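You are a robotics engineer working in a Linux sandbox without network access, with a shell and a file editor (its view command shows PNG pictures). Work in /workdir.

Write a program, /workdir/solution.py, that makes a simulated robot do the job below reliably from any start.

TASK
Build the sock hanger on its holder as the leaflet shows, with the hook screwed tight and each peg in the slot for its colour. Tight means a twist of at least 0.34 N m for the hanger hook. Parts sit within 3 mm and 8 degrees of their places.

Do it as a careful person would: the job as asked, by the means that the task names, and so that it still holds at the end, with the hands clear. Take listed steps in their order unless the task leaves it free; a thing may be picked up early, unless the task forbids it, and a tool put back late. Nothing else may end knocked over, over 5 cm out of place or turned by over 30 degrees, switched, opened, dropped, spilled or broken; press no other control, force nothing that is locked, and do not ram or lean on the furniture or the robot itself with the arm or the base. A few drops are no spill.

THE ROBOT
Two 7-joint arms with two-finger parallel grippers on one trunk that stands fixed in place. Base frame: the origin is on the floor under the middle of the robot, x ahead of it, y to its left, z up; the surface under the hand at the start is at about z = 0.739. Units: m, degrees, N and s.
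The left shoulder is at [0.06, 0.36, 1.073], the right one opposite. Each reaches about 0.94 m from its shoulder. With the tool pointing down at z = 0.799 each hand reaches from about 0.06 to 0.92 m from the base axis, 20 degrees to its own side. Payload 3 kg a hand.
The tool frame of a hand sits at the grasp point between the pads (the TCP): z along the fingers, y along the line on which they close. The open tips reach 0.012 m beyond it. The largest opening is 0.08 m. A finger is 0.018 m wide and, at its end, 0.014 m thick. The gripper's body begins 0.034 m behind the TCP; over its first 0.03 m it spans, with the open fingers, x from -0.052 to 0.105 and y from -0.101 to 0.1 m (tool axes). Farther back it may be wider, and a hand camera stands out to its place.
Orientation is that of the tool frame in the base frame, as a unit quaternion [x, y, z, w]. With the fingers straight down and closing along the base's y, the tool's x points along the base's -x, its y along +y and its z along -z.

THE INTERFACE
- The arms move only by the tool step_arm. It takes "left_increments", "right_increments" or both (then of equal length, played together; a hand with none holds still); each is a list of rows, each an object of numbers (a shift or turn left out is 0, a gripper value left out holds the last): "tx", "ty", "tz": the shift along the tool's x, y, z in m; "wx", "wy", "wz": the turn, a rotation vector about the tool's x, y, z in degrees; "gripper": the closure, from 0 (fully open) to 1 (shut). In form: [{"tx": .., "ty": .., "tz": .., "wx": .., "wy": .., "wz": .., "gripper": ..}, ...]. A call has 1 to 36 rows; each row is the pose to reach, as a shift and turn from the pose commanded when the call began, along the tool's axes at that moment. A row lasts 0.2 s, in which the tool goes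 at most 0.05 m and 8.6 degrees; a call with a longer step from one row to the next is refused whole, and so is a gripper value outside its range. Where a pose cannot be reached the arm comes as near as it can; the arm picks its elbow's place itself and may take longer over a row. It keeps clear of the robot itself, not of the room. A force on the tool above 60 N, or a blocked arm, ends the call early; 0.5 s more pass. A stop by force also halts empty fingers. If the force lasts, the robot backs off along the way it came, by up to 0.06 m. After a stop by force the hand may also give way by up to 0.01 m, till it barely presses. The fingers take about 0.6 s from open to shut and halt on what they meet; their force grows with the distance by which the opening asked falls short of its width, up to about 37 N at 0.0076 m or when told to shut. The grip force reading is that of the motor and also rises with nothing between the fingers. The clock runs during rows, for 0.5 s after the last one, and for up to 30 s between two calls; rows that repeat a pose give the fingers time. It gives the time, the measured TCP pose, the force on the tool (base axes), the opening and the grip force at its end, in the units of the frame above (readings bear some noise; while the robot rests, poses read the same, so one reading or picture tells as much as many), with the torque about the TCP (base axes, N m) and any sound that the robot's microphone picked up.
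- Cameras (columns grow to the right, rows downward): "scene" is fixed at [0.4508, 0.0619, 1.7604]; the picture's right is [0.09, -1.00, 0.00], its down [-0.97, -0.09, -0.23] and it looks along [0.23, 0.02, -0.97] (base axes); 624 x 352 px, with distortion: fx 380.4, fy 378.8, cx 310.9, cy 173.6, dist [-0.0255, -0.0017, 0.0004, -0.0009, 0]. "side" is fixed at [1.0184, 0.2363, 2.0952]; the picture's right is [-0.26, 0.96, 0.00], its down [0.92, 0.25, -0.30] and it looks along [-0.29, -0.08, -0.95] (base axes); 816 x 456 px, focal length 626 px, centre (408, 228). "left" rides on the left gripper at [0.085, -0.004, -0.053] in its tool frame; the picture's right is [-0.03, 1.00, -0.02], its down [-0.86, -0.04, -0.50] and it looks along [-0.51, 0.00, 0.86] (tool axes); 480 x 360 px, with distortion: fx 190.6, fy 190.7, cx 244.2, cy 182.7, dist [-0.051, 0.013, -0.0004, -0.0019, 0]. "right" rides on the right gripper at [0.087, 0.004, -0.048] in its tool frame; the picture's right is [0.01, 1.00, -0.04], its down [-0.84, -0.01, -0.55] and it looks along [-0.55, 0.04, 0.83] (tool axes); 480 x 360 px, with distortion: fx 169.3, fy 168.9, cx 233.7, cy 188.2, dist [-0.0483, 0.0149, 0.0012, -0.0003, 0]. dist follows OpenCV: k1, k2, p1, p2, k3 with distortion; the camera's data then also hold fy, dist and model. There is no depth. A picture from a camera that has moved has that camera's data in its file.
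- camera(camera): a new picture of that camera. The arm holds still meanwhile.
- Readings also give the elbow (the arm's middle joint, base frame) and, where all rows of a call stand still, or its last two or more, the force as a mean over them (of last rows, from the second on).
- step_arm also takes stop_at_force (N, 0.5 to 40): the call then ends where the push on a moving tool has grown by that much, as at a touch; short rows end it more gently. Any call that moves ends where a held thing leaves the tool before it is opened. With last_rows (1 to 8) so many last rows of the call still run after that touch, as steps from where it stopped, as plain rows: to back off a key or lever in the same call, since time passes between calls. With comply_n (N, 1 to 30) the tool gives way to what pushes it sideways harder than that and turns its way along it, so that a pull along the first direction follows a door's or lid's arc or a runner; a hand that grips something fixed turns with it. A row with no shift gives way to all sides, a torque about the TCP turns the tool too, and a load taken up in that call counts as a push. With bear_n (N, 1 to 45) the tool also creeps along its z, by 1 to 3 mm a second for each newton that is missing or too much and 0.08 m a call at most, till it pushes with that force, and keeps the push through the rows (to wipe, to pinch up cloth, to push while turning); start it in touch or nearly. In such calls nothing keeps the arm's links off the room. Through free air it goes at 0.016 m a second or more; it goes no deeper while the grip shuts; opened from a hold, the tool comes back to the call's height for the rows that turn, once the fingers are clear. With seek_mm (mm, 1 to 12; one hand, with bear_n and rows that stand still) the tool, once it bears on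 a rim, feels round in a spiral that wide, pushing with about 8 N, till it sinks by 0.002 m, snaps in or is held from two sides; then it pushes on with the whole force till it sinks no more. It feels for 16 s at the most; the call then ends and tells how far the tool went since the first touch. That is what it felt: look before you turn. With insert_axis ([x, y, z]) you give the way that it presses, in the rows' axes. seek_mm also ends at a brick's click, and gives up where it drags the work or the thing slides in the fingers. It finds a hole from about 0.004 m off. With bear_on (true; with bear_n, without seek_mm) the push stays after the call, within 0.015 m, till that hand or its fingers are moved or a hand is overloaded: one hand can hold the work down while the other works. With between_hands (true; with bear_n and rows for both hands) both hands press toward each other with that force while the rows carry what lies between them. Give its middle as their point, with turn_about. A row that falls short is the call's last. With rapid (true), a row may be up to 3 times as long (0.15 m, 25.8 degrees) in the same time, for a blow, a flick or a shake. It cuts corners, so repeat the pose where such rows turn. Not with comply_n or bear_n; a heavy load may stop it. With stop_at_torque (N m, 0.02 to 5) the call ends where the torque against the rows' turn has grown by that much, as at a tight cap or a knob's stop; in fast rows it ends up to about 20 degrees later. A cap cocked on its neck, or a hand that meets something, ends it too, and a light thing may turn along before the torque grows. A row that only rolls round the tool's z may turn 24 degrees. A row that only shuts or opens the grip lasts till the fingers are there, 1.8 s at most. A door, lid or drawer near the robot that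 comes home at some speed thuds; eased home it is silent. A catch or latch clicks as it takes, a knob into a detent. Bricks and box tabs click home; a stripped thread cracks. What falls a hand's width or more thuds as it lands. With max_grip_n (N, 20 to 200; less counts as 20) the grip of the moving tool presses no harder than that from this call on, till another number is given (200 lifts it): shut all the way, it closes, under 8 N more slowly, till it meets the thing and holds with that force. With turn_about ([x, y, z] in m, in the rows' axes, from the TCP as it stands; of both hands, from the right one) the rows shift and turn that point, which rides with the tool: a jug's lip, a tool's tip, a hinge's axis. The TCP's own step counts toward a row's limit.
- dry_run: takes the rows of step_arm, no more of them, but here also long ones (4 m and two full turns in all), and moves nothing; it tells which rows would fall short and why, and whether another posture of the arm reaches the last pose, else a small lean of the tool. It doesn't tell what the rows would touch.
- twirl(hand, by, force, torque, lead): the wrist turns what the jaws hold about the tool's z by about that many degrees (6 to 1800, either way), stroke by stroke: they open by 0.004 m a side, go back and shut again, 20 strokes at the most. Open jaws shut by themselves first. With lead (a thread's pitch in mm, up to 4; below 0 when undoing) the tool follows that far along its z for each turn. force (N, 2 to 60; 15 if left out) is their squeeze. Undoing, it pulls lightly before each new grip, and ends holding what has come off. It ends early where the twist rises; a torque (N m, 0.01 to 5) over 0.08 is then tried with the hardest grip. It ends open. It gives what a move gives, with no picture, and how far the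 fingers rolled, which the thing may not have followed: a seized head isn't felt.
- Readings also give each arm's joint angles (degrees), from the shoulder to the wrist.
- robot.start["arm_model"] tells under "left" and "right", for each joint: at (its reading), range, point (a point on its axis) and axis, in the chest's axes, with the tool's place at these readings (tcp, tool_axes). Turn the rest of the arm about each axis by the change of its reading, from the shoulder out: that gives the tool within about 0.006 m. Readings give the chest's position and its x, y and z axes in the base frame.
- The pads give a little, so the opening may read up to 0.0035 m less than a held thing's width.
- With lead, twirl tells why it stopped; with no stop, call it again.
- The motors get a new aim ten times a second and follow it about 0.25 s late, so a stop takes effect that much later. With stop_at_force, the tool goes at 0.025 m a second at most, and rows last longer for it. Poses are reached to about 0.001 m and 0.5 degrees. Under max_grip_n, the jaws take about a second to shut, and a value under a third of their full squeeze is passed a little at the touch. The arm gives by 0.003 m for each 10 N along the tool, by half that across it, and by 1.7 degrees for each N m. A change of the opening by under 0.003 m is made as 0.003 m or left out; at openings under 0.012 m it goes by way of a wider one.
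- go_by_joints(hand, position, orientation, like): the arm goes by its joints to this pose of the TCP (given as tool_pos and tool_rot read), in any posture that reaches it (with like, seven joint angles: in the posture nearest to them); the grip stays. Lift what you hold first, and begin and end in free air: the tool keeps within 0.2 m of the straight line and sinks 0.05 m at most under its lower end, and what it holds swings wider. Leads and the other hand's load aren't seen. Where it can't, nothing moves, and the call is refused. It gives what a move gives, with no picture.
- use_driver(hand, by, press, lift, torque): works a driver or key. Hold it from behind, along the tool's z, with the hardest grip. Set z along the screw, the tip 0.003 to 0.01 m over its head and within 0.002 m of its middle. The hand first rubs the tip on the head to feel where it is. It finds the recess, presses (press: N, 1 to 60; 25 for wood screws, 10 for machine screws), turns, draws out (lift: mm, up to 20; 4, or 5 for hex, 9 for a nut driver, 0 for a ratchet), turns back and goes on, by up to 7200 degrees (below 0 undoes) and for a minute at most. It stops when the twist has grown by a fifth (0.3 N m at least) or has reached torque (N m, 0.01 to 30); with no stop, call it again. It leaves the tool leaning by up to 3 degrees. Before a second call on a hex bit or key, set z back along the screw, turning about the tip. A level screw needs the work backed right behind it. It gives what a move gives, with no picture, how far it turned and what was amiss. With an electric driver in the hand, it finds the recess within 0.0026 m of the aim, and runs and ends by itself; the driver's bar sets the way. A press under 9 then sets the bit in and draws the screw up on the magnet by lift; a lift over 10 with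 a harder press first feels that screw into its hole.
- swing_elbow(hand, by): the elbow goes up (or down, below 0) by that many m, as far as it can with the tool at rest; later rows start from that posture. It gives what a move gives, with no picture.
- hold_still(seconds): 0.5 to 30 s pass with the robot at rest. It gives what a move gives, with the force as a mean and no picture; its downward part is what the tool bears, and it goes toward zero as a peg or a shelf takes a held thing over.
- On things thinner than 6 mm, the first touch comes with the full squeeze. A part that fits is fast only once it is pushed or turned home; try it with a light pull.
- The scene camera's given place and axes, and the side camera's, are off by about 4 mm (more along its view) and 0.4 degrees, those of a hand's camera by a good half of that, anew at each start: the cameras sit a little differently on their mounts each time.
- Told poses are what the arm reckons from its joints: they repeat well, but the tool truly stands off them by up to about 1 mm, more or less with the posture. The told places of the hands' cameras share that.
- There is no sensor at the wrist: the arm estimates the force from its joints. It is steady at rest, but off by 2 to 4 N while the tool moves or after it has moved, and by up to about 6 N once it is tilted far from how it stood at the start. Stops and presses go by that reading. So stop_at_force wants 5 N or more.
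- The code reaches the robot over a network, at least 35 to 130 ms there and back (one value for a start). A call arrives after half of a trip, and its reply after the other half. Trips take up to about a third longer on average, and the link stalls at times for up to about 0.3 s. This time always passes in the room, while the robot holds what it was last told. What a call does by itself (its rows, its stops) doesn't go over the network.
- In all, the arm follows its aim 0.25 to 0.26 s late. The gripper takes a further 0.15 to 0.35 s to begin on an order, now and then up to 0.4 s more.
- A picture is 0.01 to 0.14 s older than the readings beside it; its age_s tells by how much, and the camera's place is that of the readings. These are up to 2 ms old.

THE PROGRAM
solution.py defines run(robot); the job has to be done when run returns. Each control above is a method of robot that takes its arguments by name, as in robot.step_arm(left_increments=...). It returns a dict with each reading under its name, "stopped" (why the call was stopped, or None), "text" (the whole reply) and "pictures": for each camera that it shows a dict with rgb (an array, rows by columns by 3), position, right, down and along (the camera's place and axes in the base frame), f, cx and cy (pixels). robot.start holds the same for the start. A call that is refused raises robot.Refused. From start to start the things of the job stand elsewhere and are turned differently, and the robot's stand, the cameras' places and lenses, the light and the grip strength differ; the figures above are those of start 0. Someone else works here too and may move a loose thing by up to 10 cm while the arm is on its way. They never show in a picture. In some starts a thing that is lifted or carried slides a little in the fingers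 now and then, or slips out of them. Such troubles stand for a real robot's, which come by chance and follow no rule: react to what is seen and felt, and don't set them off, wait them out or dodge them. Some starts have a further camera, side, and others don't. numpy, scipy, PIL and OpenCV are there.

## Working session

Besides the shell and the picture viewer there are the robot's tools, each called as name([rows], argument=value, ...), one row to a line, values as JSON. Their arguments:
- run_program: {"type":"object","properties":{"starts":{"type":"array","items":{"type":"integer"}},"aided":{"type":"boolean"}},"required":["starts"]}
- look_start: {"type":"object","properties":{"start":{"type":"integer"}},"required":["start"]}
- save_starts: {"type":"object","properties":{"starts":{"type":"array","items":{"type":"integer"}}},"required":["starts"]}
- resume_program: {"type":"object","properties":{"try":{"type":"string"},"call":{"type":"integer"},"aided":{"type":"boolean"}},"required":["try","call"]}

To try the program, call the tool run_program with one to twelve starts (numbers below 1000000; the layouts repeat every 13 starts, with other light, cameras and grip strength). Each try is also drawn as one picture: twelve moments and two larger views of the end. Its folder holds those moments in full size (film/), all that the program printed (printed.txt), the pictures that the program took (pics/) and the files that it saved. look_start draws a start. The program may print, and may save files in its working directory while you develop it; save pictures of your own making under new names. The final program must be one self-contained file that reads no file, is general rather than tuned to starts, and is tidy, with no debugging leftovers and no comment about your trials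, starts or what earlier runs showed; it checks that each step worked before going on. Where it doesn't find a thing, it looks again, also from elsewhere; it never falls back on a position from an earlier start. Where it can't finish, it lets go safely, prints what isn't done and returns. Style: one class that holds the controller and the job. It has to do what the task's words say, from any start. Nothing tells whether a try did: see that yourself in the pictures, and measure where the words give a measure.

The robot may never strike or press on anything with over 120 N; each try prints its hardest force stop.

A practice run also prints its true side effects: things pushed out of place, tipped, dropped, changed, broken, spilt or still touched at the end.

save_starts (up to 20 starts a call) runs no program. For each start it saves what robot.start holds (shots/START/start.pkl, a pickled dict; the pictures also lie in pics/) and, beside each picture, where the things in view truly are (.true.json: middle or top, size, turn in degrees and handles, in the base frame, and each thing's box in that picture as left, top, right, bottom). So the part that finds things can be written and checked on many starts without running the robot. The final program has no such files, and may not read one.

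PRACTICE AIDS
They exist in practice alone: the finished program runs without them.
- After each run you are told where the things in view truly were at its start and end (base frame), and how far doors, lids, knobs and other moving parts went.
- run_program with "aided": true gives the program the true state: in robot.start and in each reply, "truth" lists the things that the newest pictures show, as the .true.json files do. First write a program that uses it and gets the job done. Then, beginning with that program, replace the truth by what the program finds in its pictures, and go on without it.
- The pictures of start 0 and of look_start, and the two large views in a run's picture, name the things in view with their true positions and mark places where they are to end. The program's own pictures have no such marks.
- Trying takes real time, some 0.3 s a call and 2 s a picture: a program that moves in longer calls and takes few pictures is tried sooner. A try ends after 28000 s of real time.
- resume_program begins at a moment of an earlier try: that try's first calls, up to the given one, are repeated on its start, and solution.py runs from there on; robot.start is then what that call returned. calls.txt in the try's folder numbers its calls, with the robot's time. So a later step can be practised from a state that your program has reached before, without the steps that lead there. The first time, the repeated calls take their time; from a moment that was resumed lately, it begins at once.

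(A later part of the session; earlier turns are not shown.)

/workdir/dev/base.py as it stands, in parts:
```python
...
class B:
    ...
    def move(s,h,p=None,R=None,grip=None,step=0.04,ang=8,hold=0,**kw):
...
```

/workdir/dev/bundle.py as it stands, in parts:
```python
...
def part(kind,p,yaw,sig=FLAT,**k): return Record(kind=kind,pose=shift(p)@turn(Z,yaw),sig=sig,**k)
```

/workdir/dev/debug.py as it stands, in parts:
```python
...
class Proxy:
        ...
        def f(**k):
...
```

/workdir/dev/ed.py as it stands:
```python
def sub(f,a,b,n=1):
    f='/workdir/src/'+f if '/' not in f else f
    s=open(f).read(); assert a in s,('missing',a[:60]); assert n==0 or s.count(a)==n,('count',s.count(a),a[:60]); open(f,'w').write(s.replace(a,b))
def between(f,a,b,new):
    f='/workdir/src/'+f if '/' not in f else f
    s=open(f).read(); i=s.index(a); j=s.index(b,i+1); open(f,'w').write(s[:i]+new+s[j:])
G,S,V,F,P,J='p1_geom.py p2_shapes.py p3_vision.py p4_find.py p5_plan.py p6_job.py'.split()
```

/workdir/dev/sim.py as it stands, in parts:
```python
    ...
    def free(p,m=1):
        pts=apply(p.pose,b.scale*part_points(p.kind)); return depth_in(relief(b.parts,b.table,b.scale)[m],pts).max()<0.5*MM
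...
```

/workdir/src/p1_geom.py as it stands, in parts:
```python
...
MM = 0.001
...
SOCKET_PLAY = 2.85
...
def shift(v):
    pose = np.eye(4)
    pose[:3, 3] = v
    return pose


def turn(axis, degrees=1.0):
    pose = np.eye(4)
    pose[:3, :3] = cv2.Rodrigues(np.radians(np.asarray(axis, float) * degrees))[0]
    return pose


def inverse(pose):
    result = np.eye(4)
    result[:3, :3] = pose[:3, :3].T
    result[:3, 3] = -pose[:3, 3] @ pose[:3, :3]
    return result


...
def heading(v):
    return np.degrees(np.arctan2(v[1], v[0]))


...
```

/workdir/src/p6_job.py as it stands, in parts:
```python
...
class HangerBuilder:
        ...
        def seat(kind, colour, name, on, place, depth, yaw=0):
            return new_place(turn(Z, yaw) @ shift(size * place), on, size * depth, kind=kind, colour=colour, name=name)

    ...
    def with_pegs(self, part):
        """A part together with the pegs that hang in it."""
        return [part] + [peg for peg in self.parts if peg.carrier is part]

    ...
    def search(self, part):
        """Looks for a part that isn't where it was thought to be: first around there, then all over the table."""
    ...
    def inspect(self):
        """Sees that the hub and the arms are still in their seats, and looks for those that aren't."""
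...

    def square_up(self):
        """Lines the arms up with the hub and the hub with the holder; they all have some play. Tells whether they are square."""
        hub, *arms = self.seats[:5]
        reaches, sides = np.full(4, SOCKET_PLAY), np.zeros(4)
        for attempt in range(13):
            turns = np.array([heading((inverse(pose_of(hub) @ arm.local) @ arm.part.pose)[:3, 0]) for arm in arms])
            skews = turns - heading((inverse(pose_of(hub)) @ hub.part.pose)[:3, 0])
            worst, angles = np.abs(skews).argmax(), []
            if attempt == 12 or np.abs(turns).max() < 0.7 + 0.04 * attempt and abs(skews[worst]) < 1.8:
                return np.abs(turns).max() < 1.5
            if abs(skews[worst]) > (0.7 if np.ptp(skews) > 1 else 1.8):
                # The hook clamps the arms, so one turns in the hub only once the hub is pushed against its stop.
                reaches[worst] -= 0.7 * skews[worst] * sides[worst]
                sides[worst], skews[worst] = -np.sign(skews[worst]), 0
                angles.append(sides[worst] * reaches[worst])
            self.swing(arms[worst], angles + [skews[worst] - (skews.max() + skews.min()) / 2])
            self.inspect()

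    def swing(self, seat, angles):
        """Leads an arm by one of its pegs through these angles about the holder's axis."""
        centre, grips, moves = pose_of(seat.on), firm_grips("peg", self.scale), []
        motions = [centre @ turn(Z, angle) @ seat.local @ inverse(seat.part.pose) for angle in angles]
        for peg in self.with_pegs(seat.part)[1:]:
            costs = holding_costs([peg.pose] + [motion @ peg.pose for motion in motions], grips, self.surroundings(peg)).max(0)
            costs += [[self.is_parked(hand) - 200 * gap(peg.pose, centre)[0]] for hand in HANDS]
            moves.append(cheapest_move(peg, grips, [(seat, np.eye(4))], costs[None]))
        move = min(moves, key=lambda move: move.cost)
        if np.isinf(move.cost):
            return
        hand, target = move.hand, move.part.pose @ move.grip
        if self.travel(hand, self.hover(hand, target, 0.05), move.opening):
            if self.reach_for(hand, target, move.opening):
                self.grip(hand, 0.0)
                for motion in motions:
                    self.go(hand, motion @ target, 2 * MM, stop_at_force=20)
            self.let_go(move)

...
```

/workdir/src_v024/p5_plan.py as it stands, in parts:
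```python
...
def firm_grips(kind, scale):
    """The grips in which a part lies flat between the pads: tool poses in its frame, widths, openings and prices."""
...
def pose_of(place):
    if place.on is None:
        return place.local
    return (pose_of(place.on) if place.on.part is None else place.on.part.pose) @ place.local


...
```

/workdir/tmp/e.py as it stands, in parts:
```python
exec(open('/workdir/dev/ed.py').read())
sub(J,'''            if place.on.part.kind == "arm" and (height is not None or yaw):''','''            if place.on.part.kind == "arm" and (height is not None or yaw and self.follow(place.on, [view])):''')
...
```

```bash
cd /workdir; dev/st runs/025_*; cat > dev/sqlog <<'E'
#!/usr/bin/env python
import sys,re
for run in sys.argv[1:]:
    t=open(run+'/log.txt').read(); i=t.rfind('\nsquare_up')
    i=t.rfind('inspect\n',0,i); row=[]
    print(run)
    for l in t[i:].split('\n'):
        l=l.strip()
        m=re.match(r'refit (\w+) (\S+) n(\d+) .*\|y(\S+) t\S+\) ?(TRUE d\[.*\] y(\S+))?',l)
        if m: row.append('%s%.1f(%s)'%('' if m[1]=='arm' else m[1][:2]+' ',float(m[4])%90,'%d'%(float(m[6])%90) if m[6] not in (None,'None') else '')+('!' if float(m[2])<.55 else ''))
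        if l.startswith('swing') or l.startswith('=square'): print('  ',' '.join(row),'|',l); row=[]
        m=re.search(r"stop_at_force': 20.*F \[(.*?), (.*?), .*?t\d+ (STOP)?",l)
        if m: row.append('F%.0f%s'%((float(m[1])**2+float(m[2])**2)**.5,'S' if m[3] else ''))
        if re.match('=(reach_for|travel) False',l): row.append(l)
E
chmod +x dev/sqlog; dev/sqlog runs/025_start34 runs/025_start12
```

```text
5_start0 huL2 arL6 arL1 arL1 arL0 hoL13t94> hoL0 peL4 peR4 peL3 peL2 peR10 push peR6 peR5 peL0 peR8 push peR3 peL0 peL0 swin swin swin swin
_start12 huR12 arL16> arL7 arL7 arL5 arL4 hoL18t94> hoL4 peR13 push peR7 peR2 peR2 !ins:981 peL10 peR6 peR1 peR0 peR15 peR6 peR0 peR0 swin swin swin swin swin swin swin swin
_start17 arL12> huL0 arL2 arL1 arL0 arL0 hoL14t94> hoL0 peL7 peR5 peR3 push peR3 push feel peR10 push feel peR5 push feel push feel push peR3 push peR1 peR17> peL7 peR6 push peR1 peR0 push swin swin swin swin
_start24 arL8> huL4 arR13 arR3 SLIP !tra:272 !del:273 S@22 arR3 arL2 arL0 hoL15t95> hoR0 peR3 peR3 peR2 peR2 feel peR3 peR1 feel push peR1 peR0 peR5 peR2 peR1 peR0 feel push swin swin swin swin swin swin
_start25 huR32> S@14 huR1 feel arL16> arL7 arL7 arL5 arL5 hoL18t94> hoL4 peR22 push peR7 peR3 peR3 peL11 peR4 peR1 peR0 peR14 peR5 peR0 peR0 swin swin swin swin swin swin swin swin swin swin
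_start27 huL0 arL7 arL3 arL1 hoL50t94> S@27 arL0 hoL16t108> hoL0 !con:517 !con:534 S@41 hoL0 peR5 peR4 peL3 peR2 peR6 peL2 peR1 peR0 peR4 peR4 peL1 peR0 swin swin swin swin swin
_start29 huL2 feel arL1 arL1 feel arL6 arL1 hoL26t94> hoL12t94> !con:435 !con:450 S@34 hoL15t94> hoL0 peR4 peR3 peR2 peL2 peR5 peR3 feel push feel peL1 push peR0 push feel peR5 peR4 peL3 push peR2 swin swin swin swin swin swin swin swin swin swin !tra:1856
_start30 arL12> huL0 !con:140 !con:155 S@17 huL0 arL2 arL1 arL0 arL0 hoL14t94> hoL0 peL6 peR5 peR4 peR2 peR10 push feel peR7 !ins:1058 push peR1 peR1 peR13> peR8 push peL6 peR0 peR0 swin swin swin swin
_start31 huL1 arL4 arL4 arL2 arL2 hoL19t94> hoL1 peL8 peR5 peR4 peR2 peL7 peR4 peR1 peR0 peL8 push feel peR3 peR1 peR0 swin swin
_start34 huL3 arL3 arL3 !con:219 !con:236 S@23 arL11 arL2 arL0 hoL19t92> hoL0 !con:532 !con:549 S@46 hoL0 peR5 push feel peL3 peL2 push peL2 peL9 push peR7 push peL2 peR0 peR6 peL5 peL0 peL0 swin swin swin swin swin swin swin swin swin swin swin swin !squ:1972
runs/025_start34
   ho 51.2() hu 50.3(52) 51.6(52) 56.2(56) 53.9(54) 52.2(52) | swing arm 2 [-2.85,-1.786]
   ho 51.3() hu 48.5(49) 49.0(49) 50.6(51) 51.3(51) 49.5(50) | swing arm 3 [-2.85,-1.041]
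   ho 51.3() hu 49.2(49) 49.1(49) 50.6(51) 51.2(51) 49.6(50) | swing arm 3 [-4.239,-0.7064]
   ho 51.3() hu 49.0(50) 49.6(49) 51.1(51) 50.7(51) 50.1(50) | swing arm 2 [-4.363,-0.8539]
   ho 51.2() hu 51.5(51) 50.8(51) 49.4(49) 52.0(52) 51.6(52) | swing arm 2 [2.93,0.1092]
   ho 51.2() hu 51.3(52) 52.4(52) 51.0(51) 53.6(53) 53.1(53) | swing arm 3 [-5.814,-0.7209]
   ho 51.2() hu 50.9(52) 52.2(52) 50.9(51) 47.5(47) 52.6(53) | swing arm 3 [3.443,-0.8404]
   ho 51.2() hu 50.0(52) 52.4(52) 50.9(51) 50.3(50) 52.7(53) | swing arm 4 [-2.85,-1.203]
   ho 51.3() hu 48.7(50) 50.2(50) 48.8(49) 48.2(48) 50.7(51) | swing arm 4 [-4.202,-0.4883]
   ho 51.2() hu 49.1(51) 51.2(51) 50.0(50) 49.4(49) 51.8(52) | swing arm 4 [-6.123,-1.042]
   ho 51.2() hu 52.0(51) 50.9(51) 49.8(50) 49.3(49) 48.8(49) | swing arm 4 [3.912,1.345]
   ho 51.3() hu 49.7(51) 51.4(51) 50.0(50) 49.5(49) 53.3(53) | swing arm 4 [-1.378,-0.7255]
   ho 51.2() hu 50.7(51) 50.9(51) 49.7(50) 49.1(49) 49.5(50) | =square_up False cpu37.4
runs/025_start12
   ho 48.0() hu 46.8(47) 49.5(50) 49.8(50) 51.3(51) 49.9(50) | swing arm 3 [-2.85,-1.575]
   ho 47.9() hu 47.0(46) 48.2(48) 48.2(48) 46.4(47) 48.3(48) | swing arm 4 [-2.85,-0.366]
   ho 47.9() hu 45.0(46) 48.2(48) 48.2(48) 46.5(47) 47.5(48) | swing arm 2 [-2.85,-1.564]
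   ho 48.0() hu 45.3(46) 48.5(49) 46.5(47) 47.1(47) 48.0(48) | swing arm 1 [-2.85,-1.332]
   ho 48.0() hu 47.8(46) 46.9(47) 46.5(47) 47.1(47) 47.9(48) | swing arm 2 [1.902,0.4282]
   ho 48.0() hu 48.6(49) 49.0(49) 48.7(49) 49.4(49) 50.1(50) | swing arm 4 [-3.896,-0.3881]
   ho 47.9() hu 47.4(48) 48.6(49) 48.2(48) 48.8(49) 46.8(47) | swing arm 3 [-3.866,-0.3037]
   ho 47.9() hu 47.8(48) 48.4(49) 48.0(48) 47.3(47) 46.8(47) | swing arm 4 [3.138,-0.04617]
   ho 47.9() hu 47.0(48) 48.5(49) 47.9(48) 47.4(47) 48.1(48) | =square_up True cpu27.0
```

```bash
cd /workdir; grep -n "^square_up" runs/025_start34/log.txt; awk '/^square_up/{f=1} f' runs/025_start34/log.txt | grep "swing\|force': 20\| g0 \|^ *reach_for" | sed 's/  */ /g; s/ q \[[^]]*\]//; s/{.stop_at_force.: 20}//; s/stopped in row \([0-9]*\) ([a-z]* hand): the force on the tool changed/r\1 force/' | cut -c1-150 | head -64
```

```text
1623:square_up
 swing arm 2 [-2.85,-1.786]
 reach_for left (601.3 230.3 852.0|y146.2 t180.0) 0.02709
 #623 l 1r g0 [601.2 229.7 852. ] F [-2.6, 1.9, 0.5] Tz -0.14 w17.5/38 t1220 
 #624 l 8r  [608.6 240.5 851.9] F [-7.4, -3.6, 1.1] Tz -0.18 w17.5/38 t1222 
 #625 l 2r  [608.2 240. 852.1] F [-2.6, -0.4, -0.6] Tz -0.27 w17.5/38 t1223 
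 swing arm 3 [-2.85,-1.041]
 reach_for left (624.5 67.8 852.0|y-143.7 t180.0) 0.02709
 #634 l 1r g0 [625. 67.2 852.2] F [-1.1, -0.6, 1.2] Tz -0.23 w17.5/38 t1239 
 #635 l 3r  [623.1 68.8 852.5] F [8.2, -4.6, 0.3] Tz -0.13 w17.5/38 t1240 
 #636 l 2r  [624.3 67.6 852.2] F [4.0, -0.9, 0.5] Tz -0.19 w17.5/38 t1242 
 swing arm 3 [-4.239,-0.7064]
 reach_for left (624.2 68.0 852.0|y-143.8 t180.0) 0.02709
 #645 l 1r g0 [624.6 67.6 852.3] F [-1.6, -0.1, 1.3] Tz -0.05 w17.5/39 t1257 
 #646 l 4r  [621.8 70.4 852.6] F [7.8, -6.4, -0.8] Tz -0.14 w17.5/38 t1259 
 #647 l 4r  [623.9 68.3 852.2] F [-1.2, 5.1, 1.2] Tz -0.16 w17.5/38 t1260 
 swing arm 2 [-4.363,-0.8539]
 reach_for left (606.8 238.9 852.0|y141.1 t180.0) 0.02709
 #656 l 1r g0 [607.4 238.7 852. ] F [-2.3, 1.5, 2.8] Tz 0.14 w17.5/38 t1276 
 #657 l 5r  [611.9 244.2 851.9] F [-0.6, -4.0, -1.0] Tz 0.05 w17.5/38 t1277 
 #658 l 4r  [607.9 240.6 852.2] F [0.1, 1.6, 0.2] Tz -0.07 w17.5/38 t1279 
 swing arm 2 [2.93,0.1092]
 reach_for left (608.5 241.9 852.0|y139.4 t180.0) 0.02709
 #667 l 1r g0 [608.3 241.9 852. ] F [-1.7, 1.6, 1.3] Tz -0.15 w17.5/37 t1295 
 #668 l 6r  [604. 236.2 852.1] F [4.8, 6.1, -0.4] Tz -0.19 w17.5/38 t1296 
 #669 l 4r  [605.9 238.6 851.8] F [0.9, 0.5, 1.6] Tz -0.06 w17.5/38 t1298 
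 swing arm 3 [-5.814,-0.7209]
 reach_for left (628.2 64.6 852.0|y-141.4 t180.0) 0.02709
 #678 l 1r g0 [627.3 66.1 850.8] F [-6.6, 3.4, -1.0] Tz 0.48 w23.4/38 t1314 
 #679 l 8r  [615.4 76.3 850.9] F [-3.0, 2.2, -0.2] Tz 0.67 w23.8/38 t1316 
 #680 l 6r  [622.7 69.8 850.5] F [-6.8, 7.2, 1.2] Tz 0.65 w23.4/38 t1318 
 swing arm 3 [3.443,-0.8404]
 reach_for left (620.3 71.6 852.0|y-132.5 t180.0) 0.02709
 #689 l 1r g0 [620.9 71.6 852.1] F [-1.1, 1.9, 1.1] Tz 0.01 w17.5/38 t1334 
 #690 l 7r  [628.1 65. 852.2] F [-14.8, 10.1, 4.9] Tz -0.36 w17.5/38 t1336 
 #691 l 5r  [624. 68. 851.9] F [1.2, 3.0, 1.5] Tz 0.0 w17.5/38 t1338 
 swing arm 4 [-2.85,-1.203]
 reach_for left (798.6 87.3 853.4|y172.7 t170.0) 0.02709
 #700 l 1r g0 [798.9 87.1 853.9] F [-0.6, 1.1, -0.1] Tz -0.07 w17.5/38 t1353 
 #701 l 5r  [793. 80.7 853.7] F [-0.1, 2.9, 1.2] Tz -0.25 w17.5/38 t1355 
 #702 l 2r  [795.3 83. 853.5] F [-2.5, 2.1, 1.9] Tz -0.09 w17.5/38 t1356 
 swing arm 4 [-4.202,-0.4883]
 reach_for left (795.6 84.4 853.4|y170.7 t170.0) 0.02709
 #711 l 1r g0 [795.6 84.5 853.9] F [-1.8, -0.1, 3.7] Tz -0.12 w17.5/38 t1371 
 #712 l 4r  [791.2 79.1 853.9] F [1.2, 1.5, 2.7] Tz -0.07 w17.5/38 t1372 
 #713 l 4r  [795.9 84.5 853.8] F [-3.0, 0.8, 3.7] Tz -0.21 w17.5/38 t1373 
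 swing arm 4 [-6.123,-1.042]
 reach_for left (797.2 86.8 853.4|y111.8 t170.0) 0.02709
 #722 l 1r g0 [797.5 87.2 853.8] F [-2.5, 0.5, 1.9] Tz 0.02 w17.5/38 t1390 
 #723 l 8r  [789. 76.8 853.7] F [-0.2, 4.5, 1.8] Tz -0.17 w17.5/38 t1392 
 #724 l 6r  [795.5 83.3 853.7] F [-0.6, -0.9, 3.5] Tz 0.03 w17.5/38 t1394 
 swing arm 4 [3.912,1.345]
 reach_for left (793.4 81.8 853.4|y168.8 t170.0) 0.02709
 #733 l 1r g0 [793.9 81.5 853.6] F [-0.8, 0.9, 1.3] Tz -0.13 w17.5/38 t1410 
 #734 l 7r  [801.8 91.6 853.8] F [-5.1, -1.0, -0.6] Tz -0.08 w17.5/38 t1412 
 #735 l 3r  [798.7 87.7 853.8] F [-1.3, 0.0, 1.8] Tz -0.1 w17.5/38 t1413 
 swing arm 4 [-1.378,-0.7255]
 reach_for left (798.8 88.9 853.4|y113.3 t170.0) 0.02709
 #744 l 1r g0 [799. 88.5 853.7] F [-1.0, 0.7, 3.3] Tz -0.03 w17.5/38 t1429 
 #745 l 4r  [795.8 84.4 853.6] F [0.2, 3.4, 3.6] Tz -0.08 w17.5/38 t1430 
 #746 l 1r  [795.7 84.4 853.6] F [-0.1, 2.1, 3.6] Tz -0.15 w17.5/38 t1431 
```

```bash
cd /workdir; ls runs/024_start24 | grep -v pkl; ls runs/024_start24/film; python -c "
from PIL import Image
im=Image.open('runs/024_start24/film.png'); print(im.size)"
```

```text
calls.txt
film
film.png
log.txt
pics
printed.txt
solution.py
00_0s.png
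01_32s.png
02_99s.png
03_126s.png
04_168s.png
05_239s.png
06_300s.png
07_423s.png
08_522s.png
09_647s.png
10_899s.png
11_950s.png
(1280, 1000)
```

View /workdir/runs/024_start24/film.png

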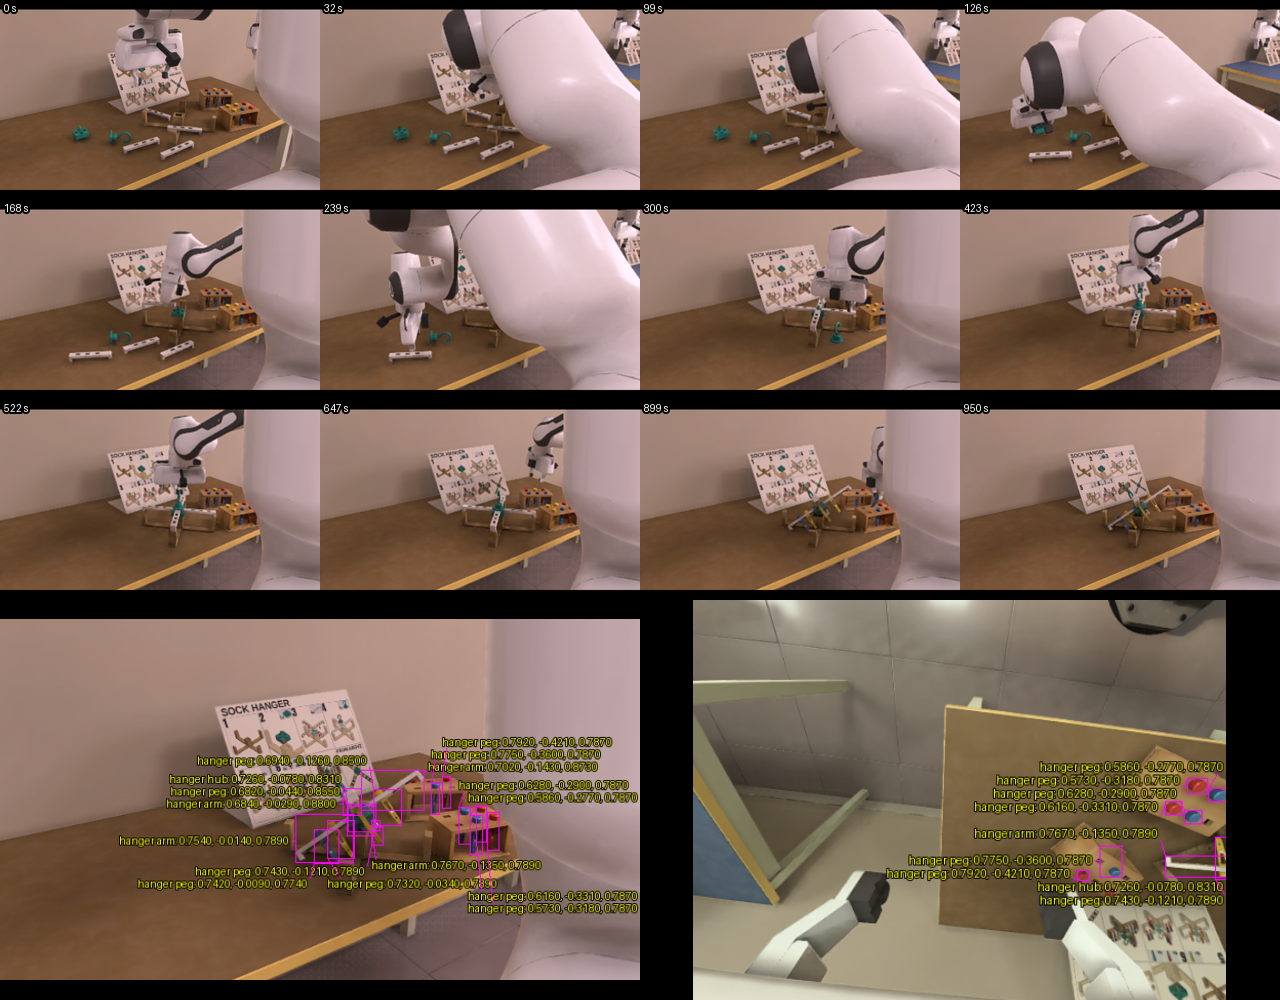

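```bash
cd /workdir; sed -i "s/r\"stop_at_force': 20.\*F \\\\\[(.\*?), (.\*?), .\*?t\\\\d+ (STOP)?\"/r\"stop_at_force': 20.*F \\\\[(.*?), (.*?), .*? t\\\\d+ ?(STOP)?\"/" dev/sqlog; dev/sqlog runs/025_start{0,17,24,25,27,29,30,31} | sed 's/ho \([0-9.]*\)() hu/\1:/'
```

```text
runs/025_start0
   50.0: 49.1(49) 51.4(51) 51.1(51) 50.5(51) 49.6(50) | swing arm 1 [-2.85,-0.9759]
   F2 F1 49.9: 48.9(49) 49.1(49) 50.6(51) 50.1(50) 49.1(49) | swing arm 2 [-2.85,-0.5879]
   F3 F3 49.9: 47.8(49) 49.6(50) 49.1(49) 50.6(51) 49.7(50) | swing arm 3 [-2.85,-0.9551]
   F2 F1 49.9: 49.9(50) 50.0(50) 49.5(50) 48.7(49) 50.0(50) | swing arm 3 [2.03,0.09066]
   F0 F2 50.0: 49.4(50) 50.1(50) 49.5(49) 50.2(50) 50.1(50) | =square_up True cpu12.5
runs/025_start17
   49.9: 50.1(51) 45.7(46) 47.0(47) 54.5(54) 54.3(54) | swing arm 3 [-2.85,0.05023]
   F4 F4 49.9: 49.2(49) 44.4(44) 45.4(45) 49.9(50) 52.8(52) | swing arm 1 [2.85,0.0976]
   F1 F2 49.8: 50.0(50) 50.0(50) 45.5(46) 50.1(50) 52.7(53) | swing arm 2 [2.85,-1.362]
   F2 F1 49.7: 48.9(48) 48.8(49) 48.8(49) 49.0(49) 51.8(52) | swing arm 4 [-2.85,0.002033]
   F6 F3 49.9: 49.6(50) 50.2(50) 50.2(50) 50.4(50) 50.1(50) | =square_up True cpu13.0
runs/025_start24
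   42.3: 42.4(42) 46.4(46) 39.6(40) 46.5(46) 42.7(43) | swing arm 3 [-2.85,-0.6265]
   F4 F3 42.4: 42.4(42) 46.1(46) 39.3(39) 41.7(42) 42.4(42) | swing arm 1 [-2.85,1.523]
   F3 F2 42.3: 43.4(44) 43.6(44) 41.4(41) 43.7(44) 44.3(44) | swing arm 2 [2.85,-0.4789]
   F2 F0 42.3: 43.2(44) 43.7(44) 41.8(42) 43.7(44) 44.4(44) | swing arm 2 [3.887,-0.5973]
   F3 F1 42.2: 44.0(44) 43.4(44) 41.4(41) 43.4(44) 44.1(44) | swing arm 2 [5.725,0.3009]
   F2 F2 42.2: 43.3(44) 43.5(43) 42.4(42) 43.5(43) 44.0(44) | swing arm 2 [6.329,-0.3665]
   F2 F1 42.3: 41.7(42) 41.8(42) 42.2(42) 41.9(42) 42.5(42) | =square_up True cpu19.7
runs/025_start25
   48.0: 47.2(46) 47.0(47) 49.5(50) 49.4(49) 49.2(49) | swing arm 2 [-2.85,-1.024]
   F8 F3 48.0: 47.7(46) 46.7(47) 46.9(47) 49.1(49) 48.6(49) | swing arm 3 [-2.85,0.05495]
   F11 F1 48.1: 45.8(46) 46.6(47) 46.9(47) 48.8(49) 48.5(49) | swing arm 3 [-4.952,-1.335]
   F13 F1 48.1: 45.4(46) 46.5(46) 46.8(47) 47.2(47) 48.5(49) | swing arm 4 [-2.85,-0.9185]
   F3 F4 48.0: 47.5(46) 46.5(47) 46.9(47) 47.3(47) 47.5(48) | swing arm 1 [2.85,0.2569]
   F2 F2 48.0: 48.1(48) 49.1(49) 49.0(49) 49.5(49) 49.8(50) | swing arm 4 [0.4008]
   F5 48.1: 47.1(48) 49.1(49) 48.8(49) 49.4(49) 48.7(49) | swing arm 3 [-6.604,-1.011]
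   F10 F2 48.1: 47.0(47) 48.4(48) 48.3(48) 46.9(47) 48.0(48) | swing arm 1 [-1.835,-0.6505]
   F5 F2 48.1: 47.2(46) 47.1(47) 47.1(47) 45.6(46) 46.4(47) | swing arm 3 [5.534,0.3896]
   F14 F2 48.1: 48.3(49) 49.5(49) 49.8(50) 48.9(49) 49.4(49) | swing arm 2 [0.4338]
   F3 48.1: 47.2(48) 48.2(48) 48.4(49) 47.6(48) 48.1(48) | =square_up True cpu33.6
runs/025_start27
   49.2: 48.2(48) 50.3(50) 49.1(49) 49.6(50) 49.4(49) | swing arm 1 [-2.85,-0.7278]
   F5 F4 49.3: 49.2(49) 48.7(49) 50.5(50) 50.9(51) 50.4(50) | swing arm 3 [-2.85,-0.3976]
   F2 F3 49.3: 49.9(49) 48.4(49) 50.3(50) 48.6(49) 50.2(50) | swing arm 1 [1.779,0.5095]
   F2 F3 49.2: 50.8(50) 49.9(50) 51.8(52) 50.1(50) 51.7(52) | swing arm 2 [-2.85,-0.03565]
   F5 F2 49.2: 48.6(48) 48.1(48) 48.9(49) 48.2(48) 49.7(50) | swing arm 4 [-2.85,0.09951]
   F5 F1 49.2: 48.2(49) 48.6(48) 49.2(49) 48.5(49) 49.7(50) | =square_up True cpu18.5
runs/025_start29
   44.0: 43.7(44) 47.0(47) 42.1(42) 42.2(42) 44.1(44) | swing arm 1 [-2.85,0.5867]
   F4 F2 43.9: 42.0(44) 44.4(44) 42.2(42) 42.2(42) 44.2(44) | swing arm 1 [-4.569,-1.122]
   F4 F3 43.9: 41.3(43) 42.3(42) 41.4(41) 41.4(41) 43.7(43) | swing arm 4 [-2.85,-0.5211]
   F3 F0 43.9: 41.5(43) 42.0(42) 41.2(41) 41.2(41) 43.2(43) | swing arm 4 [-4.017,-0.04713]
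   F1 F4 43.9: 43.3(44) 42.5(43) 41.7(42) 41.7(42) 43.7(44) | swing arm 2 [2.85,0.5823]
   F5 F1 43.9: 43.2(45) 43.7(44) 45.0(45) 43.0(43) 44.8(45) | swing arm 2 [-1.585,-0.6979]
   F2 F1 43.9: 41.6(44) 42.6(43) 43.4(43) 41.9(42) 43.7(44) | swing arm 4 [-5.517,-0.922]
   F3 F4 43.9: 44.3(44) 42.6(43) 43.4(43) 41.8(42) 43.1(43) | swing arm 3 [2.85,0.8407]
   F3 F1 43.9: 42.9(45) 43.7(44) 44.5(44) 45.2(45) 43.9(44) | swing arm 3 [-1.232,-0.7715]
   F2 F1 43.9: 45.0(44) 43.2(43) 44.0(44) 43.3(43) 43.5(43) | swing arm 1 [3.265,0.8456]
   =travel False 43.9: 44.8(44) 43.2(43) 44.0(44) 43.3(43) 43.4(43) | =square_up True cpu30.3
runs/025_start30
   49.9: 49.8(50) 51.7(52) 52.9(53) 49.7(50) 49.6(49) | swing arm 2 [-2.85,-0.8063]
   F4 F2 49.9: 48.3(49) 50.3(50) 49.3(49) 48.0(48) 47.7(48) | swing arm 1 [-2.85,-0.2123]
   F3 F2 49.9: 48.8(48) 50.0(50) 49.2(49) 47.8(48) 47.4(48) | swing arm 4 [2.85,-0.08203]
   F4 F3 49.8: 50.2(50) 51.3(51) 50.9(51) 49.9(50) 50.6(51) | swing arm 1 [-3.644,-0.2255]
   F5 F3 49.9: 50.3(50) 49.6(49) 50.6(51) 49.3(49) 50.1(50) | =square_up True cpu13.9
runs/025_start31
   43.2: 45.2(45) 45.6(45) 46.8(47) 45.4(45) 43.9(44) | swing arm 2 [-2.85,0.4951]
   F6 F1 43.3: 43.8(43) 43.3(43) 43.3(43) 43.1(43) 41.6(42) | swing arm 4 [2.85,0.3186]
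   F3 F2 43.2: 42.8(44) 43.4(43) 43.6(44) 43.7(44) 43.7(44) | =square_up True cpu6.6
```

```bash
cd /workdir/dev && cat > sq.py <<'E'
import numpy as np
def trial(rng, algo, **k):
    play=rng.uniform(1.9,2.2); level=rng.normal(-.4,.6); lost=np.exp(level+rng.normal(0,.7,4)).clip(0,3.5); free=lost<.35
    S=dict(h=np.clip(rng.normal(-.5,1.2),-play,play),r=np.clip(rng.normal(1,2.2,4),-5,5),n=0)
    bias=rng.normal(-.2,.4); eb=rng.normal(0,.35,4)
    def measure(): return S['h']+bias+rng.normal(0,.8), S['h']+S['r']+rng.normal(0,.2,4)
    def swing(i,angles,seen):
        if rng.random()<.25: eb[i]=rng.normal(0,.35)
        S['n']+=1; err=eb[i]+rng.normal(0,.15)
        for a in angles:
            a=a+err+rng.normal(0,.15); cur=S['h']+S['r'][i]; d=a-cur; s=np.sign(d); d=max(abs(d)-.15,0)
            room=0 if free[i] else play-s*S['h']; m=min(d,room); S['h']+=s*m; d-=m
            S['r'][i]+=s*max(d-max(lost[i]-.3,0),0); S['r']+=rng.normal(0,.04,4)
    algo(measure,swing,**k)
    return S['n'],np.abs(S['h']+S['r']).max(),np.abs(S['r']).max()
def old(measure,swing,A=2.85):
    for attempt in range(9):
        h,t=measure()
        if attempt==8 or attempt and np.abs(t).max()<.8+.08*attempt: return
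        i=np.abs(t).argmax(); swing(i,(A,-A,0),t[i])
def new(measure,swing,gain=.7,thr=.7,tol=.7,grow=.04,lim=1.8,N=12):
    reach=np.full(4,2.85); sides=np.zeros(4)
    for attempt in range(N+1):
        h,t=measure(); o=t-h; i=np.abs(o).argmax()
        if attempt==N or np.abs(t).max()<tol+grow*attempt and abs(o[i])<lim: return
        A=[]
        if abs(o[i])>thr and (np.ptp(o)>1 or abs(o[i])>lim):
            reach[i]-=gain*o[i]*sides[i]; sides[i]=-np.sign(o[i]); A=[sides[i]*reach[i]]; o[i]=0
        swing(i,A+[o[i]-(o.max()+o.min())/2],t[i])
def v3(measure,swing,A=2.85,g=.5,gb=0,tol=.8,grow=.03,N=12):
    push=np.zeros(4); seen=set(); b=np.zeros(4); last=None
    for attempt in range(N+1):
        h,t=measure()
        if last is not None: b[last]-=gb*t[last]
        if attempt==N or attempt and np.abs(t).max()<tol+grow*attempt: return
        i=last=np.abs(t).argmax()
        if i in seen:
            push[i]-=g*t[i]; s=-np.sign(t[i]); swing(i,(s*A+push[i],b[i]),t[i])
        else: swing(i,(A,-A,0),t[i])
        seen.add(i)
def v4(measure,swing,A=2.85,g=.5,tol=.8,grow=.03,N=12,lim=2.2,mid=1.3):
    push=np.zeros(4)
    for attempt in range(N+1):
        h,t=measure()
        if attempt==N or np.abs(t).max()<tol+grow*attempt and np.abs(t-h).max()<lim: return
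        i=np.abs(t-h/3).argmax(); s=-np.sign(t[i]-h/3)
        if np.ptp(t)<mid and np.abs(t-h).max()<lim: swing(i,(t[i]-(t.max()+t.min())/2,),t[i])
        else: swing(i,(s*A+push[i],0),t[i]); push[i]+=g*s
def rep(name,algo,**k):
    rng=np.random.default_rng(0); R=np.array([trial(rng,algo,**k) for _ in range(2000)])
    print(name,k,'n %.1f'%R[:,0].mean(),'abs p95 %.2f >1.25: %.3f'%(np.percentile(R[:,1],95),(R[:,1]>1.25).mean()),'rel p95 %.2f >2.6: %.3f'%(np.percentile(R[:,2],95),(R[:,2]>2.6).mean()))
rep('old',old); rep('new',new)
for A in (2.5,2.85,3.3):
  for g in (0,.3,.6): rep('v3',v3,A=A,g=g)
rep('v3',v3,g=.3,gb=.4)
for A in (2.3,2.85):
  for g in (.3,.6,.9): rep('v4',v4,A=A,g=g)
rep('v4',v4,g=.6,mid=0);rep('v4',v4,g=.6,mid=1.7);rep('v4',v4,g=.6,lim=9)
E
python sq.py
```

```text
old {} n 4.1 abs p95 2.40 >1.25: 0.174 rel p95 2.23 >2.6: 0.014
new {} n 6.4 abs p95 1.35 >1.25: 0.058 rel p95 1.59 >2.6: 0.002
v3 {'A': 2.5, 'g': 0} n 5.6 abs p95 2.54 >1.25: 0.171 rel p95 2.33 >2.6: 0.023
v3 {'A': 2.5, 'g': 0.3} n 4.7 abs p95 1.08 >1.25: 0.020 rel p95 1.82 >2.6: 0.009
v3 {'A': 2.5, 'g': 0.6} n 4.4 abs p95 1.06 >1.25: 0.008 rel p95 1.86 >2.6: 0.006
v3 {'A': 2.85, 'g': 0} n 5.1 abs p95 2.27 >1.25: 0.118 rel p95 2.15 >2.6: 0.012
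v3 {'A': 2.85, 'g': 0.3} n 4.6 abs p95 1.07 >1.25: 0.011 rel p95 1.72 >2.6: 0.004
v3 {'A': 2.85, 'g': 0.6} n 4.4 abs p95 1.06 >1.25: 0.008 rel p95 1.91 >2.6: 0.006
v3 {'A': 3.3, 'g': 0} n 5.1 abs p95 1.76 >1.25: 0.080 rel p95 1.92 >2.6: 0.004
v3 {'A': 3.3, 'g': 0.3} n 4.8 abs p95 1.11 >1.25: 0.021 rel p95 1.92 >2.6: 0.006
v3 {'A': 3.3, 'g': 0.6} n 5.0 abs p95 1.19 >1.25: 0.042 rel p95 2.28 >2.6: 0.015
v3 {'g': 0.3, 'gb': 0.4} n 4.5 abs p95 1.07 >1.25: 0.011 rel p95 1.74 >2.6: 0.008
v4 {'A': 2.3, 'g': 0.3} n 6.0 abs p95 1.84 >1.25: 0.092 rel p95 1.91 >2.6: 0.004
v4 {'A': 2.3, 'g': 0.6} n 5.4 abs p95 1.15 >1.25: 0.033 rel p95 1.76 >2.6: 0.001
v4 {'A': 2.3, 'g': 0.9} n 5.1 abs p95 1.09 >1.25: 0.013 rel p95 1.69 >2.6: 0.002
v4 {'A': 2.85, 'g': 0.3} n 5.1 abs p95 1.20 >1.25: 0.045 rel p95 1.66 >2.6: 0.001
v4 {'A': 2.85, 'g': 0.6} n 4.7 abs p95 1.06 >1.25: 0.013 rel p95 1.59 >2.6: 0.001
v4 {'A': 2.85, 'g': 0.9} n 4.6 abs p95 1.07 >1.25: 0.007 rel p95 1.62 >2.6: 0.004
v4 {'g': 0.6, 'mid': 0} n 4.7 abs p95 1.06 >1.25: 0.013 rel p95 1.53 >2.6: 0.003
v4 {'g': 0.6, 'mid': 1.7} n 5.1 abs p95 1.11 >1.25: 0.014 rel p95 1.64 >2.6: 0.002
v4 {'g': 0.6, 'lim': 9} n 4.5 abs p95 1.09 >1.25: 0.011 rel p95 1.72 >2.6: 0.005
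```

```bash
cd /workdir/src && cat > /tmp/e2.py <<'E'
exec(open('/workdir/dev/ed.py').read())
between(J,"    def square_up(self):","        for peg in self.with_pegs(seat.part)[1:]:",'''    def square_up(self):
        """Lines the hub and the arms up with the holder; they all have some play. Tells whether they are square."""
        hub, *arms = self.seats[:5]
        extras = np.zeros(len(arms))
        for attempt in range(13):
            turns = np.array([heading((inverse(pose_of(hub) @ arm.local) @ arm.part.pose)[:3, 0]) for arm in arms])
            hub_turn = heading((inverse(pose_of(hub)) @ hub.part.pose)[:3, 0])
            error = max(np.abs(turns).max(), np.abs(turns - hub_turn).max() / 2.7)
            if attempt == 12 or error < 0.8 + 0.03 * attempt:
                return error < 1.5
            worst = np.abs(turns - hub_turn / 3).argmax()
            side = np.sign(hub_turn / 3 - turns[worst])
            self.swing(arms[worst], side * SOCKET_PLAY + extras[worst])
            extras[worst] += 0.7 * side
            self.inspect()

    def swing(self, seat, beyond):
        """Leads an arm by a peg beyond its line and back onto it; clamped, it turns in the hub only at the hub's stop."""
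        centre, grips, moves = pose_of(seat.on), firm_grips("peg", self.scale), []
        motions = [centre @ turn(Z, angle) @ seat.local @ inverse(seat.part.pose) for angle in (beyond, 0)]
''')
sub(J,"hand, target = move.hand, move.part.pose @ move.grip\n        if self.travel","hand, target = move.hand, shift(2 * MM * Z) @ move.part.pose @ move.grip\n        if self.travel")
E
python /tmp/e2.py; cd ..; dev/ln 025_start29 1850 1857 260; echo; dev/ln 025_start12 955 1000 200
```

```text
 refit arm 0.85 n231 /8 d [-0.5 0.1 -0. ] [ 0. 0. -0.4] (777.2 13.4 801.5|y-46.5 t0.0) TRUE d[ 0.8 -1.4 -1.1] y-47.0 t0
 =inspect None cpu2.5
 swing arm 1 [3.265,0.8456]
 travel left (812.2 161.3 889.8|y58.1 t170.0) 0.02785
 #704 l 19r g28 [811.5 161.8 889.9] F [0.0, -0.9, -1.2] Tz 0.07 w27.5/0 t1404 
 #705 l 1r g28 [812.7 161.3 890.1] F [0.0, -0.6, -1.8] Tz 0.04 w27.5/0 t1405 
 =travel False 
 inspect

 #443 r 1r g0 [ 812.5 -315.9 832. ] F [-1.1, 1.5, 1.1] Tz -0.14 w18.4/47 t744 
 #444 r 8r [ 812.6 -316.4 916.9] F [-1.1, 0.6, -1.3] Tz -0.32 w18.4/47 t747 
 travel right (721.3 -55.7 927.2|y5.3 t180.0)
 #445 r 20r [721.2 -56.4 945.5] F [-0.6, 1.7, 0.6] Tz -0.08 w18.4/47 t751 
 #446 r 2r [720.7 -55.2 928.2] F [-1.6, 0.4, 2.7] Tz -0.22 w18.4/47 t752 
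 PIC 52 right
 refit arm 0.93 n192 /8 d [-0.4 1.6 -0. ] [ 0. -0. -0.5] (705.8 -72.4 807.4|y-130.2 t0.0) TRUE d[ 0.2 -1.6 -2.1] y-130.0 t0
 #448 r 2r [721. -54.3 927.1] F [-1.8, 2.0, 0.3] Tz -0.23 w18.4/47 t754 
 =aim (721.0 -54.2 844.5|y4.8 t180.0) 
 insert_peg move[1.5 right peg/yellow(721.0 -54.2 913.4|y-130.0 t0.2) grip(0.0 0.0 13.7|y135.0 t180.0) end(721.0 -54.2 830.8|y-130.2 t0.0) final=yellow peg of arm 3] (721.0 -54.2 844.5|y4.8 t180.0)
 #449 r 12r {'saf': 7} [720.6 -54.2 920.2] F [-1.4, -0.1, 0.7] Tz -0.11 w18.0/47 t755 STOP r4 force
 #450 r 4r [723.2 -56.2 925. ] F [-0.4, 0.2, -0.3] Tz -0.09 w18.0/47 t756 
 #451 r 11r {'saf': 7} [723.2 -56.4 920.2] F [1.4, 1.6, 4.4] Tz -0.04 w18.4/47 t757 STOP r3 force
 #452 r 4r [719.1 -52.3 925.7] F [-1.0, 0.5, 0.1] Tz -0.08 w18.0/47 t759 
 #453 r 11r {'saf': 7} [718.5 -52.4 920.4] F [-1.0, 2.8, 0.8] Tz -0.02 w18.0/47 t760 STOP r4 force
 #454 r 4r [717.2 -59.7 925.8] F [-2.6, 0.5, 0.4] Tz -0.09 w18.0/48 t761 
 #455 r 11r {'saf': 7} [717.1 -59.5 920.2] F [0.3, 0.8, 1.9] Tz -0.02 w18.0/47 t763 STOP r3 force
 #456 r 4r [725.5 -49.3 924.9] F [-1.4, 0.8, -2.1] Tz -0.06 w18.0/47 t764 
 #457 r 11r {'saf': 7} [725.8 -49.5 920.1] F [-1.1, 0.3, -0.5] Tz -0.07 w18.0/47 t765 STOP r3 force
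 =insert_peg False 
 =insert False 
 #458 r 7r [ 725.3 -49.2 1002.9] F [-1.8, -0.3, -2.4] Tz -0.23 w18.0/47 t767 
 travel right (721.0 -54.2 927.2|y4.8 t180.0)
 #459 r 4r [720.7 -53.8 927.2] F [-0.6, -1.1, 0.6] Tz -0.17 w18.0/47 t769 
 PIC 53 right
 refit arm 0.89 n185 /8 d [ 0.2 -0.2 -0. ] [ 0. -0. 0.] (706.0 -72.6 807.4|y-130.1 t0.0) TRUE d[ 1. -1.4 -2.1] y-130.0 t0
 #461 r 2r [721.4 -55. 927.4] F [-2.7, 0.1, 1.2] Tz -0.2 w18.0/47 t770 
 =aim (721.3 -54.5 844.5|y4.9 t180.0) 
 insert_peg move[1.5 right peg/yellow(721.4 -55.0 913.7|y-130.4 t0.0) grip(0.0 0.0 13.7|y135.0 t180.0) end(721.3 -54.5 830.8|y-130.1 t0.0) final=yellow peg of arm 3] (721.3 -54.5 844.5|y4.9 t180.0)
 #462 r 12r {'saf': 7} [721.1 -54.8 920.3] F [1.0, 1.2, 0.9] Tz -0.04 w18.0/47 t771 STOP r4 force
 #463 r 4r [723.8 -56. 925.3] F [-0.9, 0.7, 0.0] Tz -0.02 w18.0/48 t773 
 #464 r 11r {'saf': 7} [723.9 -55.3 872.8] F [0.1, 1.2, 4.5] Tz -0.02 w18.0/47 t776 
 #465 r 5r {'saf': 40.0} [723.9 -55.7 854.5] F [-1.2, -0.5, 12.0] Tz 0.01 w18.0/47 t777 
 #466 r 8r {'saf': 33.0} [724.2 -55.7 845.2] F [-7.7, -3.5, 23.4] Tz 0.12 w18.0/47 t779 
 #467 r 1r [724.1 -55.7 845.2] F [-0.7, -0.6, 5.1] Tz 0.14 w18.0/47 t780 
 =press True 
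```

```bash
cd /workdir; dev/ln 025_start30 1030 1075 200
```

```text
 #387 r 2r [ 830.9 -149.4 871.1] F [0.2, -0.2, 0.1] Tz 0.09 w27.7/0 t772 
 #388 r 9r {'saf': 9} [ 831.3 -149.1 830.3] F [0.3, -1.2, -0.8] Tz 0.12 w27.7/0 t775 
 #389 r 1r g0 [ 831.3 -148.8 830.6] F [-0.4, -1.6, -1.1] Tz 0.15 w17.5/38 t776 
 #390 r 8r [ 830.9 -149.1 916.3] F [-0.3, 0.0, -1.6] Tz 0.05 w17.5/38 t778 
 travel right (797.6 -30.1 931.6|y-102.5 t160.0)
 #391 r 12r [797.4 -29.8 932.1] F [-1.0, -1.1, -2.5] Tz 0.0 w17.5/38 t781 
 PIC 69 right
 refit arm 0.91 n246 /8 d [3.2 0.4 0. ] [ 0. -0. 1.3] (793.8 -23.2 804.3|y-41.2 t0.0) TRUE d[ 0.2 1.2 -1.6] y-41.0 t0
 #393 r 2r [800.8 -29.7 931.4] F [0.4, -0.3, -0.8] Tz -0.02 w17.5/38 t782 
 =aim (801.0 -29.5 851.5|y-101.2 t160.0) 
 insert_peg move[7.4 right peg/blue(800.9 -29.7 915.7|y138.7 t0.2) grip(0.0 0.0 15.7|y120.0 t160.0) end(801.0 -29.5 835.9|y138.8 t0.0) final=blue peg of arm 4] (801.0 -29.5 851.5|y-101.2 t160.0)
 #394 r 13r {'saf': 7} [800.9 -29.5 914.7] F [-0.4, 0.2, -3.9] Tz 0.04 w17.5/38 t784 STOP r6 force
 #395 r 4r [803. -27.2 920.6] F [0.0, -1.8, -3.2] Tz 0.06 w17.5/38 t786 
 #396 r 11r {'saf': 7} [803.2 -27.1 915.2] F [-0.2, -2.9, -1.5] Tz 0.14 w17.5/38 t787 STOP r4 force
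 #397 r 4r [798.8 -32. 919.9] F [0.0, -2.7, -1.8] Tz -0.14 w17.5/38 t788 
 #398 r 11r {'saf': 7} [799.1 -31.9 914.9] F [-0.6, -2.3, -0.8] Tz 0.11 w17.5/38 t790 STOP r3 force
 #399 r 4r [805.5 -34. 920. ] F [-1.6, -0.5, -0.3] Tz -0.08 w17.5/38 t791 
 #400 r 11r {'saf': 7} [805.8 -33.9 915.3] F [0.0, -0.5, 0.6] Tz 0.01 w17.5/38 t792 STOP r4 force
 #401 r 4r [795. -24.6 920.5] F [0.3, -0.7, -0.8] Tz 0.08 w17.5/38 t794 
 #402 r 11r {'saf': 7} [795.7 -24.9 915.1] F [2.4, -2.2, -0.2] Tz 0.25 w17.5/38 t795 STOP r4 force
 =insert_peg False 
 =insert False 
 #403 r 7r [795.7 -25.2 995.5] F [0.1, -0.7, -2.5] Tz 0.09 w17.5/38 t797 
 travel right (801.0 -29.5 931.6|y-101.2 t160.0)
 #404 r 4r [800.8 -29.3 931.3] F [-1.7, -1.8, 0.1] Tz 0.0 w17.5/38 t798 
 PIC 70 right
 refit arm 0.89 n240 /8 d [-0. 1. 0.] [-0. -0. 0.2] (793.7 -22.2 804.3|y-41.0 t0.0) TRUE d[ 0.3 0.2 -1.6] y-41.0 t0
 #406 r 2r [800.5 -28.4 931.2] F [-1.1, -0.7, -0.1] Tz 0.04 w17.5/38 t800 
 =aim (800.9 -28.4 851.5|y-101.0 t160.0) 
 insert_peg move[7.4 right peg/blue(800.5 -28.5 915.5|y138.9 t0.2) grip(0.0 0.0 15.7|y120.0 t160.0) end(800.9 -28.4 835.9|y139.0 t0.0) final=blue peg of arm 4] (800.9 -28.4 851.5|y-101.0 t160.0)
 #407 r 13r {'saf': 7} [801.2 -28.5 869.4] F [0.0, -2.3, 0.6] Tz 0.01 w17.5/38 t803 
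 #408 r 3r {'saf': 40.0} [801.4 -28.7 860.3] F [-1.4, -5.0, 5.5] Tz 0.04 w17.5/38 t804 
 #409 r 8r {'saf': 39.5} [801.2 -29.3 846. ] F [-1.7, -3.0, 8.3] Tz 0.2 w17.5/39 t806 
 #410 r 1r [801.2 -29.3 846. ] F [0.9, -0.3, 2.1] Tz 0.14 w17.5/38 t807 
 =press True 
```

```bash
cd /workdir; sed -n 1854,1855p runs/025_start29/log.txt; grep -B3 "=travel False" runs/02[345]*/log.txt | grep -v "^--" | cut -c1-230 | tail -30
```

```text
      #704  l 19r g28  [811.5 161.8 889.9] F [0.0, -0.9, -1.2] Tz 0.07 w27.5/0 q [ 14  52   4  65 -14  60 -98] t1404  
      #705  l 1r g28  [812.7 161.3 890.1] F [0.0, -0.6, -1.8] Tz 0.04 w27.5/0 q [ 14  53   4  64 -14  60 -98] t1405  
runs/023_start22/log.txt-      aim move[35.1 right arm/white(745.3 -177.9 750.2|y63.6 t1.0) grip(41.0 -0.0 22.6|y39.7 t180.0) end(770.0 -520.0 730.3|y-150.0 t0.0) final=station]
runs/023_start22/log.txt-        travel right (734.5 -540.5 782.9|y-110.3 t180.0)
runs/023_start22/log.txt-          #43  r 20r   [ 752.8 -477.4  859. ] F [-1.5, 1.3, -1.1] Tz 0.09 w19.8/50 q [-23  42  16  89 -14  49 -49] t101  
runs/023_start22/log.txt:        =travel False 
runs/023_start23/log.txt-      aim move[0.0 left arm/white(747.0 335.0 772.1|y-29.2 t0.1) grip(-20.2 0.0 21.7|y180.0 t180.0) end(671.1 -88.3 816.8|y-138.7 t0.0) final=arm 3]
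runs/023_start23/log.txt-        travel left (686.3 -75.0 858.9|y41.3 t180.0)
runs/023_start23/log.txt-          #149  l 20r   [706.8 124.1 886.6] F [-0.4, 0.0, 0.5] Tz 0.17 w0.0/32 q [ 20  36   0  93   0  50 -67] t342 STOP stopped in row 12 (left hand): the held thing left the tool; the commanded pose is n
runs/023_start23/log.txt:        =travel False 
runs/023_start24/log.txt-        aim move[0.7 right peg/blue(794.2 -133.9 977.8|y138.3 t0.3) grip(0.0 0.0 13.2|y180.0 t180.0) end(754.4 -398.1 831.4|y59.9 t0.0) final=station]
runs/023_start24/log.txt-          travel right (756.2 -396.0 920.9|y-118.3 t179.3)
runs/023_start24/log.txt-            #441  r 12r   [ 770.9 -292.7  947.7] F [0.8, 0.0, 1.4] Tz 0.02 w0.0/36 q [ -1  37   9  83  -5  60 -84] t915 STOP stopped in row 7 (right hand): the held thing left the tool; the commanded pose 
runs/023_start24/log.txt:          =travel False 
runs/025_start24/log.txt-      aim move[3.1 right arm/white(588.3 45.1 764.4|y-89.6 t0.1) grip(-34.8 0.0 21.4|y-0.0 t180.0) end(788.8 -17.5 806.8|y42.9 t0.0) final=arm 1]
runs/025_start24/log.txt-        travel right (763.3 -41.2 848.4|y42.9 t180.0)
runs/025_start24/log.txt-          #91  r 20r   [588.3  79.8 789.4] F [-0.2, 0.6, 1.7] Tz 0.03 w0.0/36 q [ 25  47  16  92 -18  42 -40] t193 STOP stopped in row 1 (right hand): the held thing left the tool; the commanded pose is no
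runs/025_start24/log.txt:        =travel False 
runs/025_start29/log.txt-    travel left (812.2 161.3 889.8|y58.1 t170.0) 0.02785
runs/025_start29/log.txt-      #704  l 19r g28  [811.5 161.8 889.9] F [0.0, -0.9, -1.2] Tz 0.07 w27.5/0 q [ 14  52   4  65 -14  60 -98] t1404  
runs/025_start29/log.txt-      #705  l 1r g28  [812.7 161.3 890.1] F [0.0, -0.6, -1.8] Tz 0.04 w27.5/0 q [ 14  53   4  64 -14  60 -98] t1405  
runs/025_start29/log.txt:    =travel False 
```

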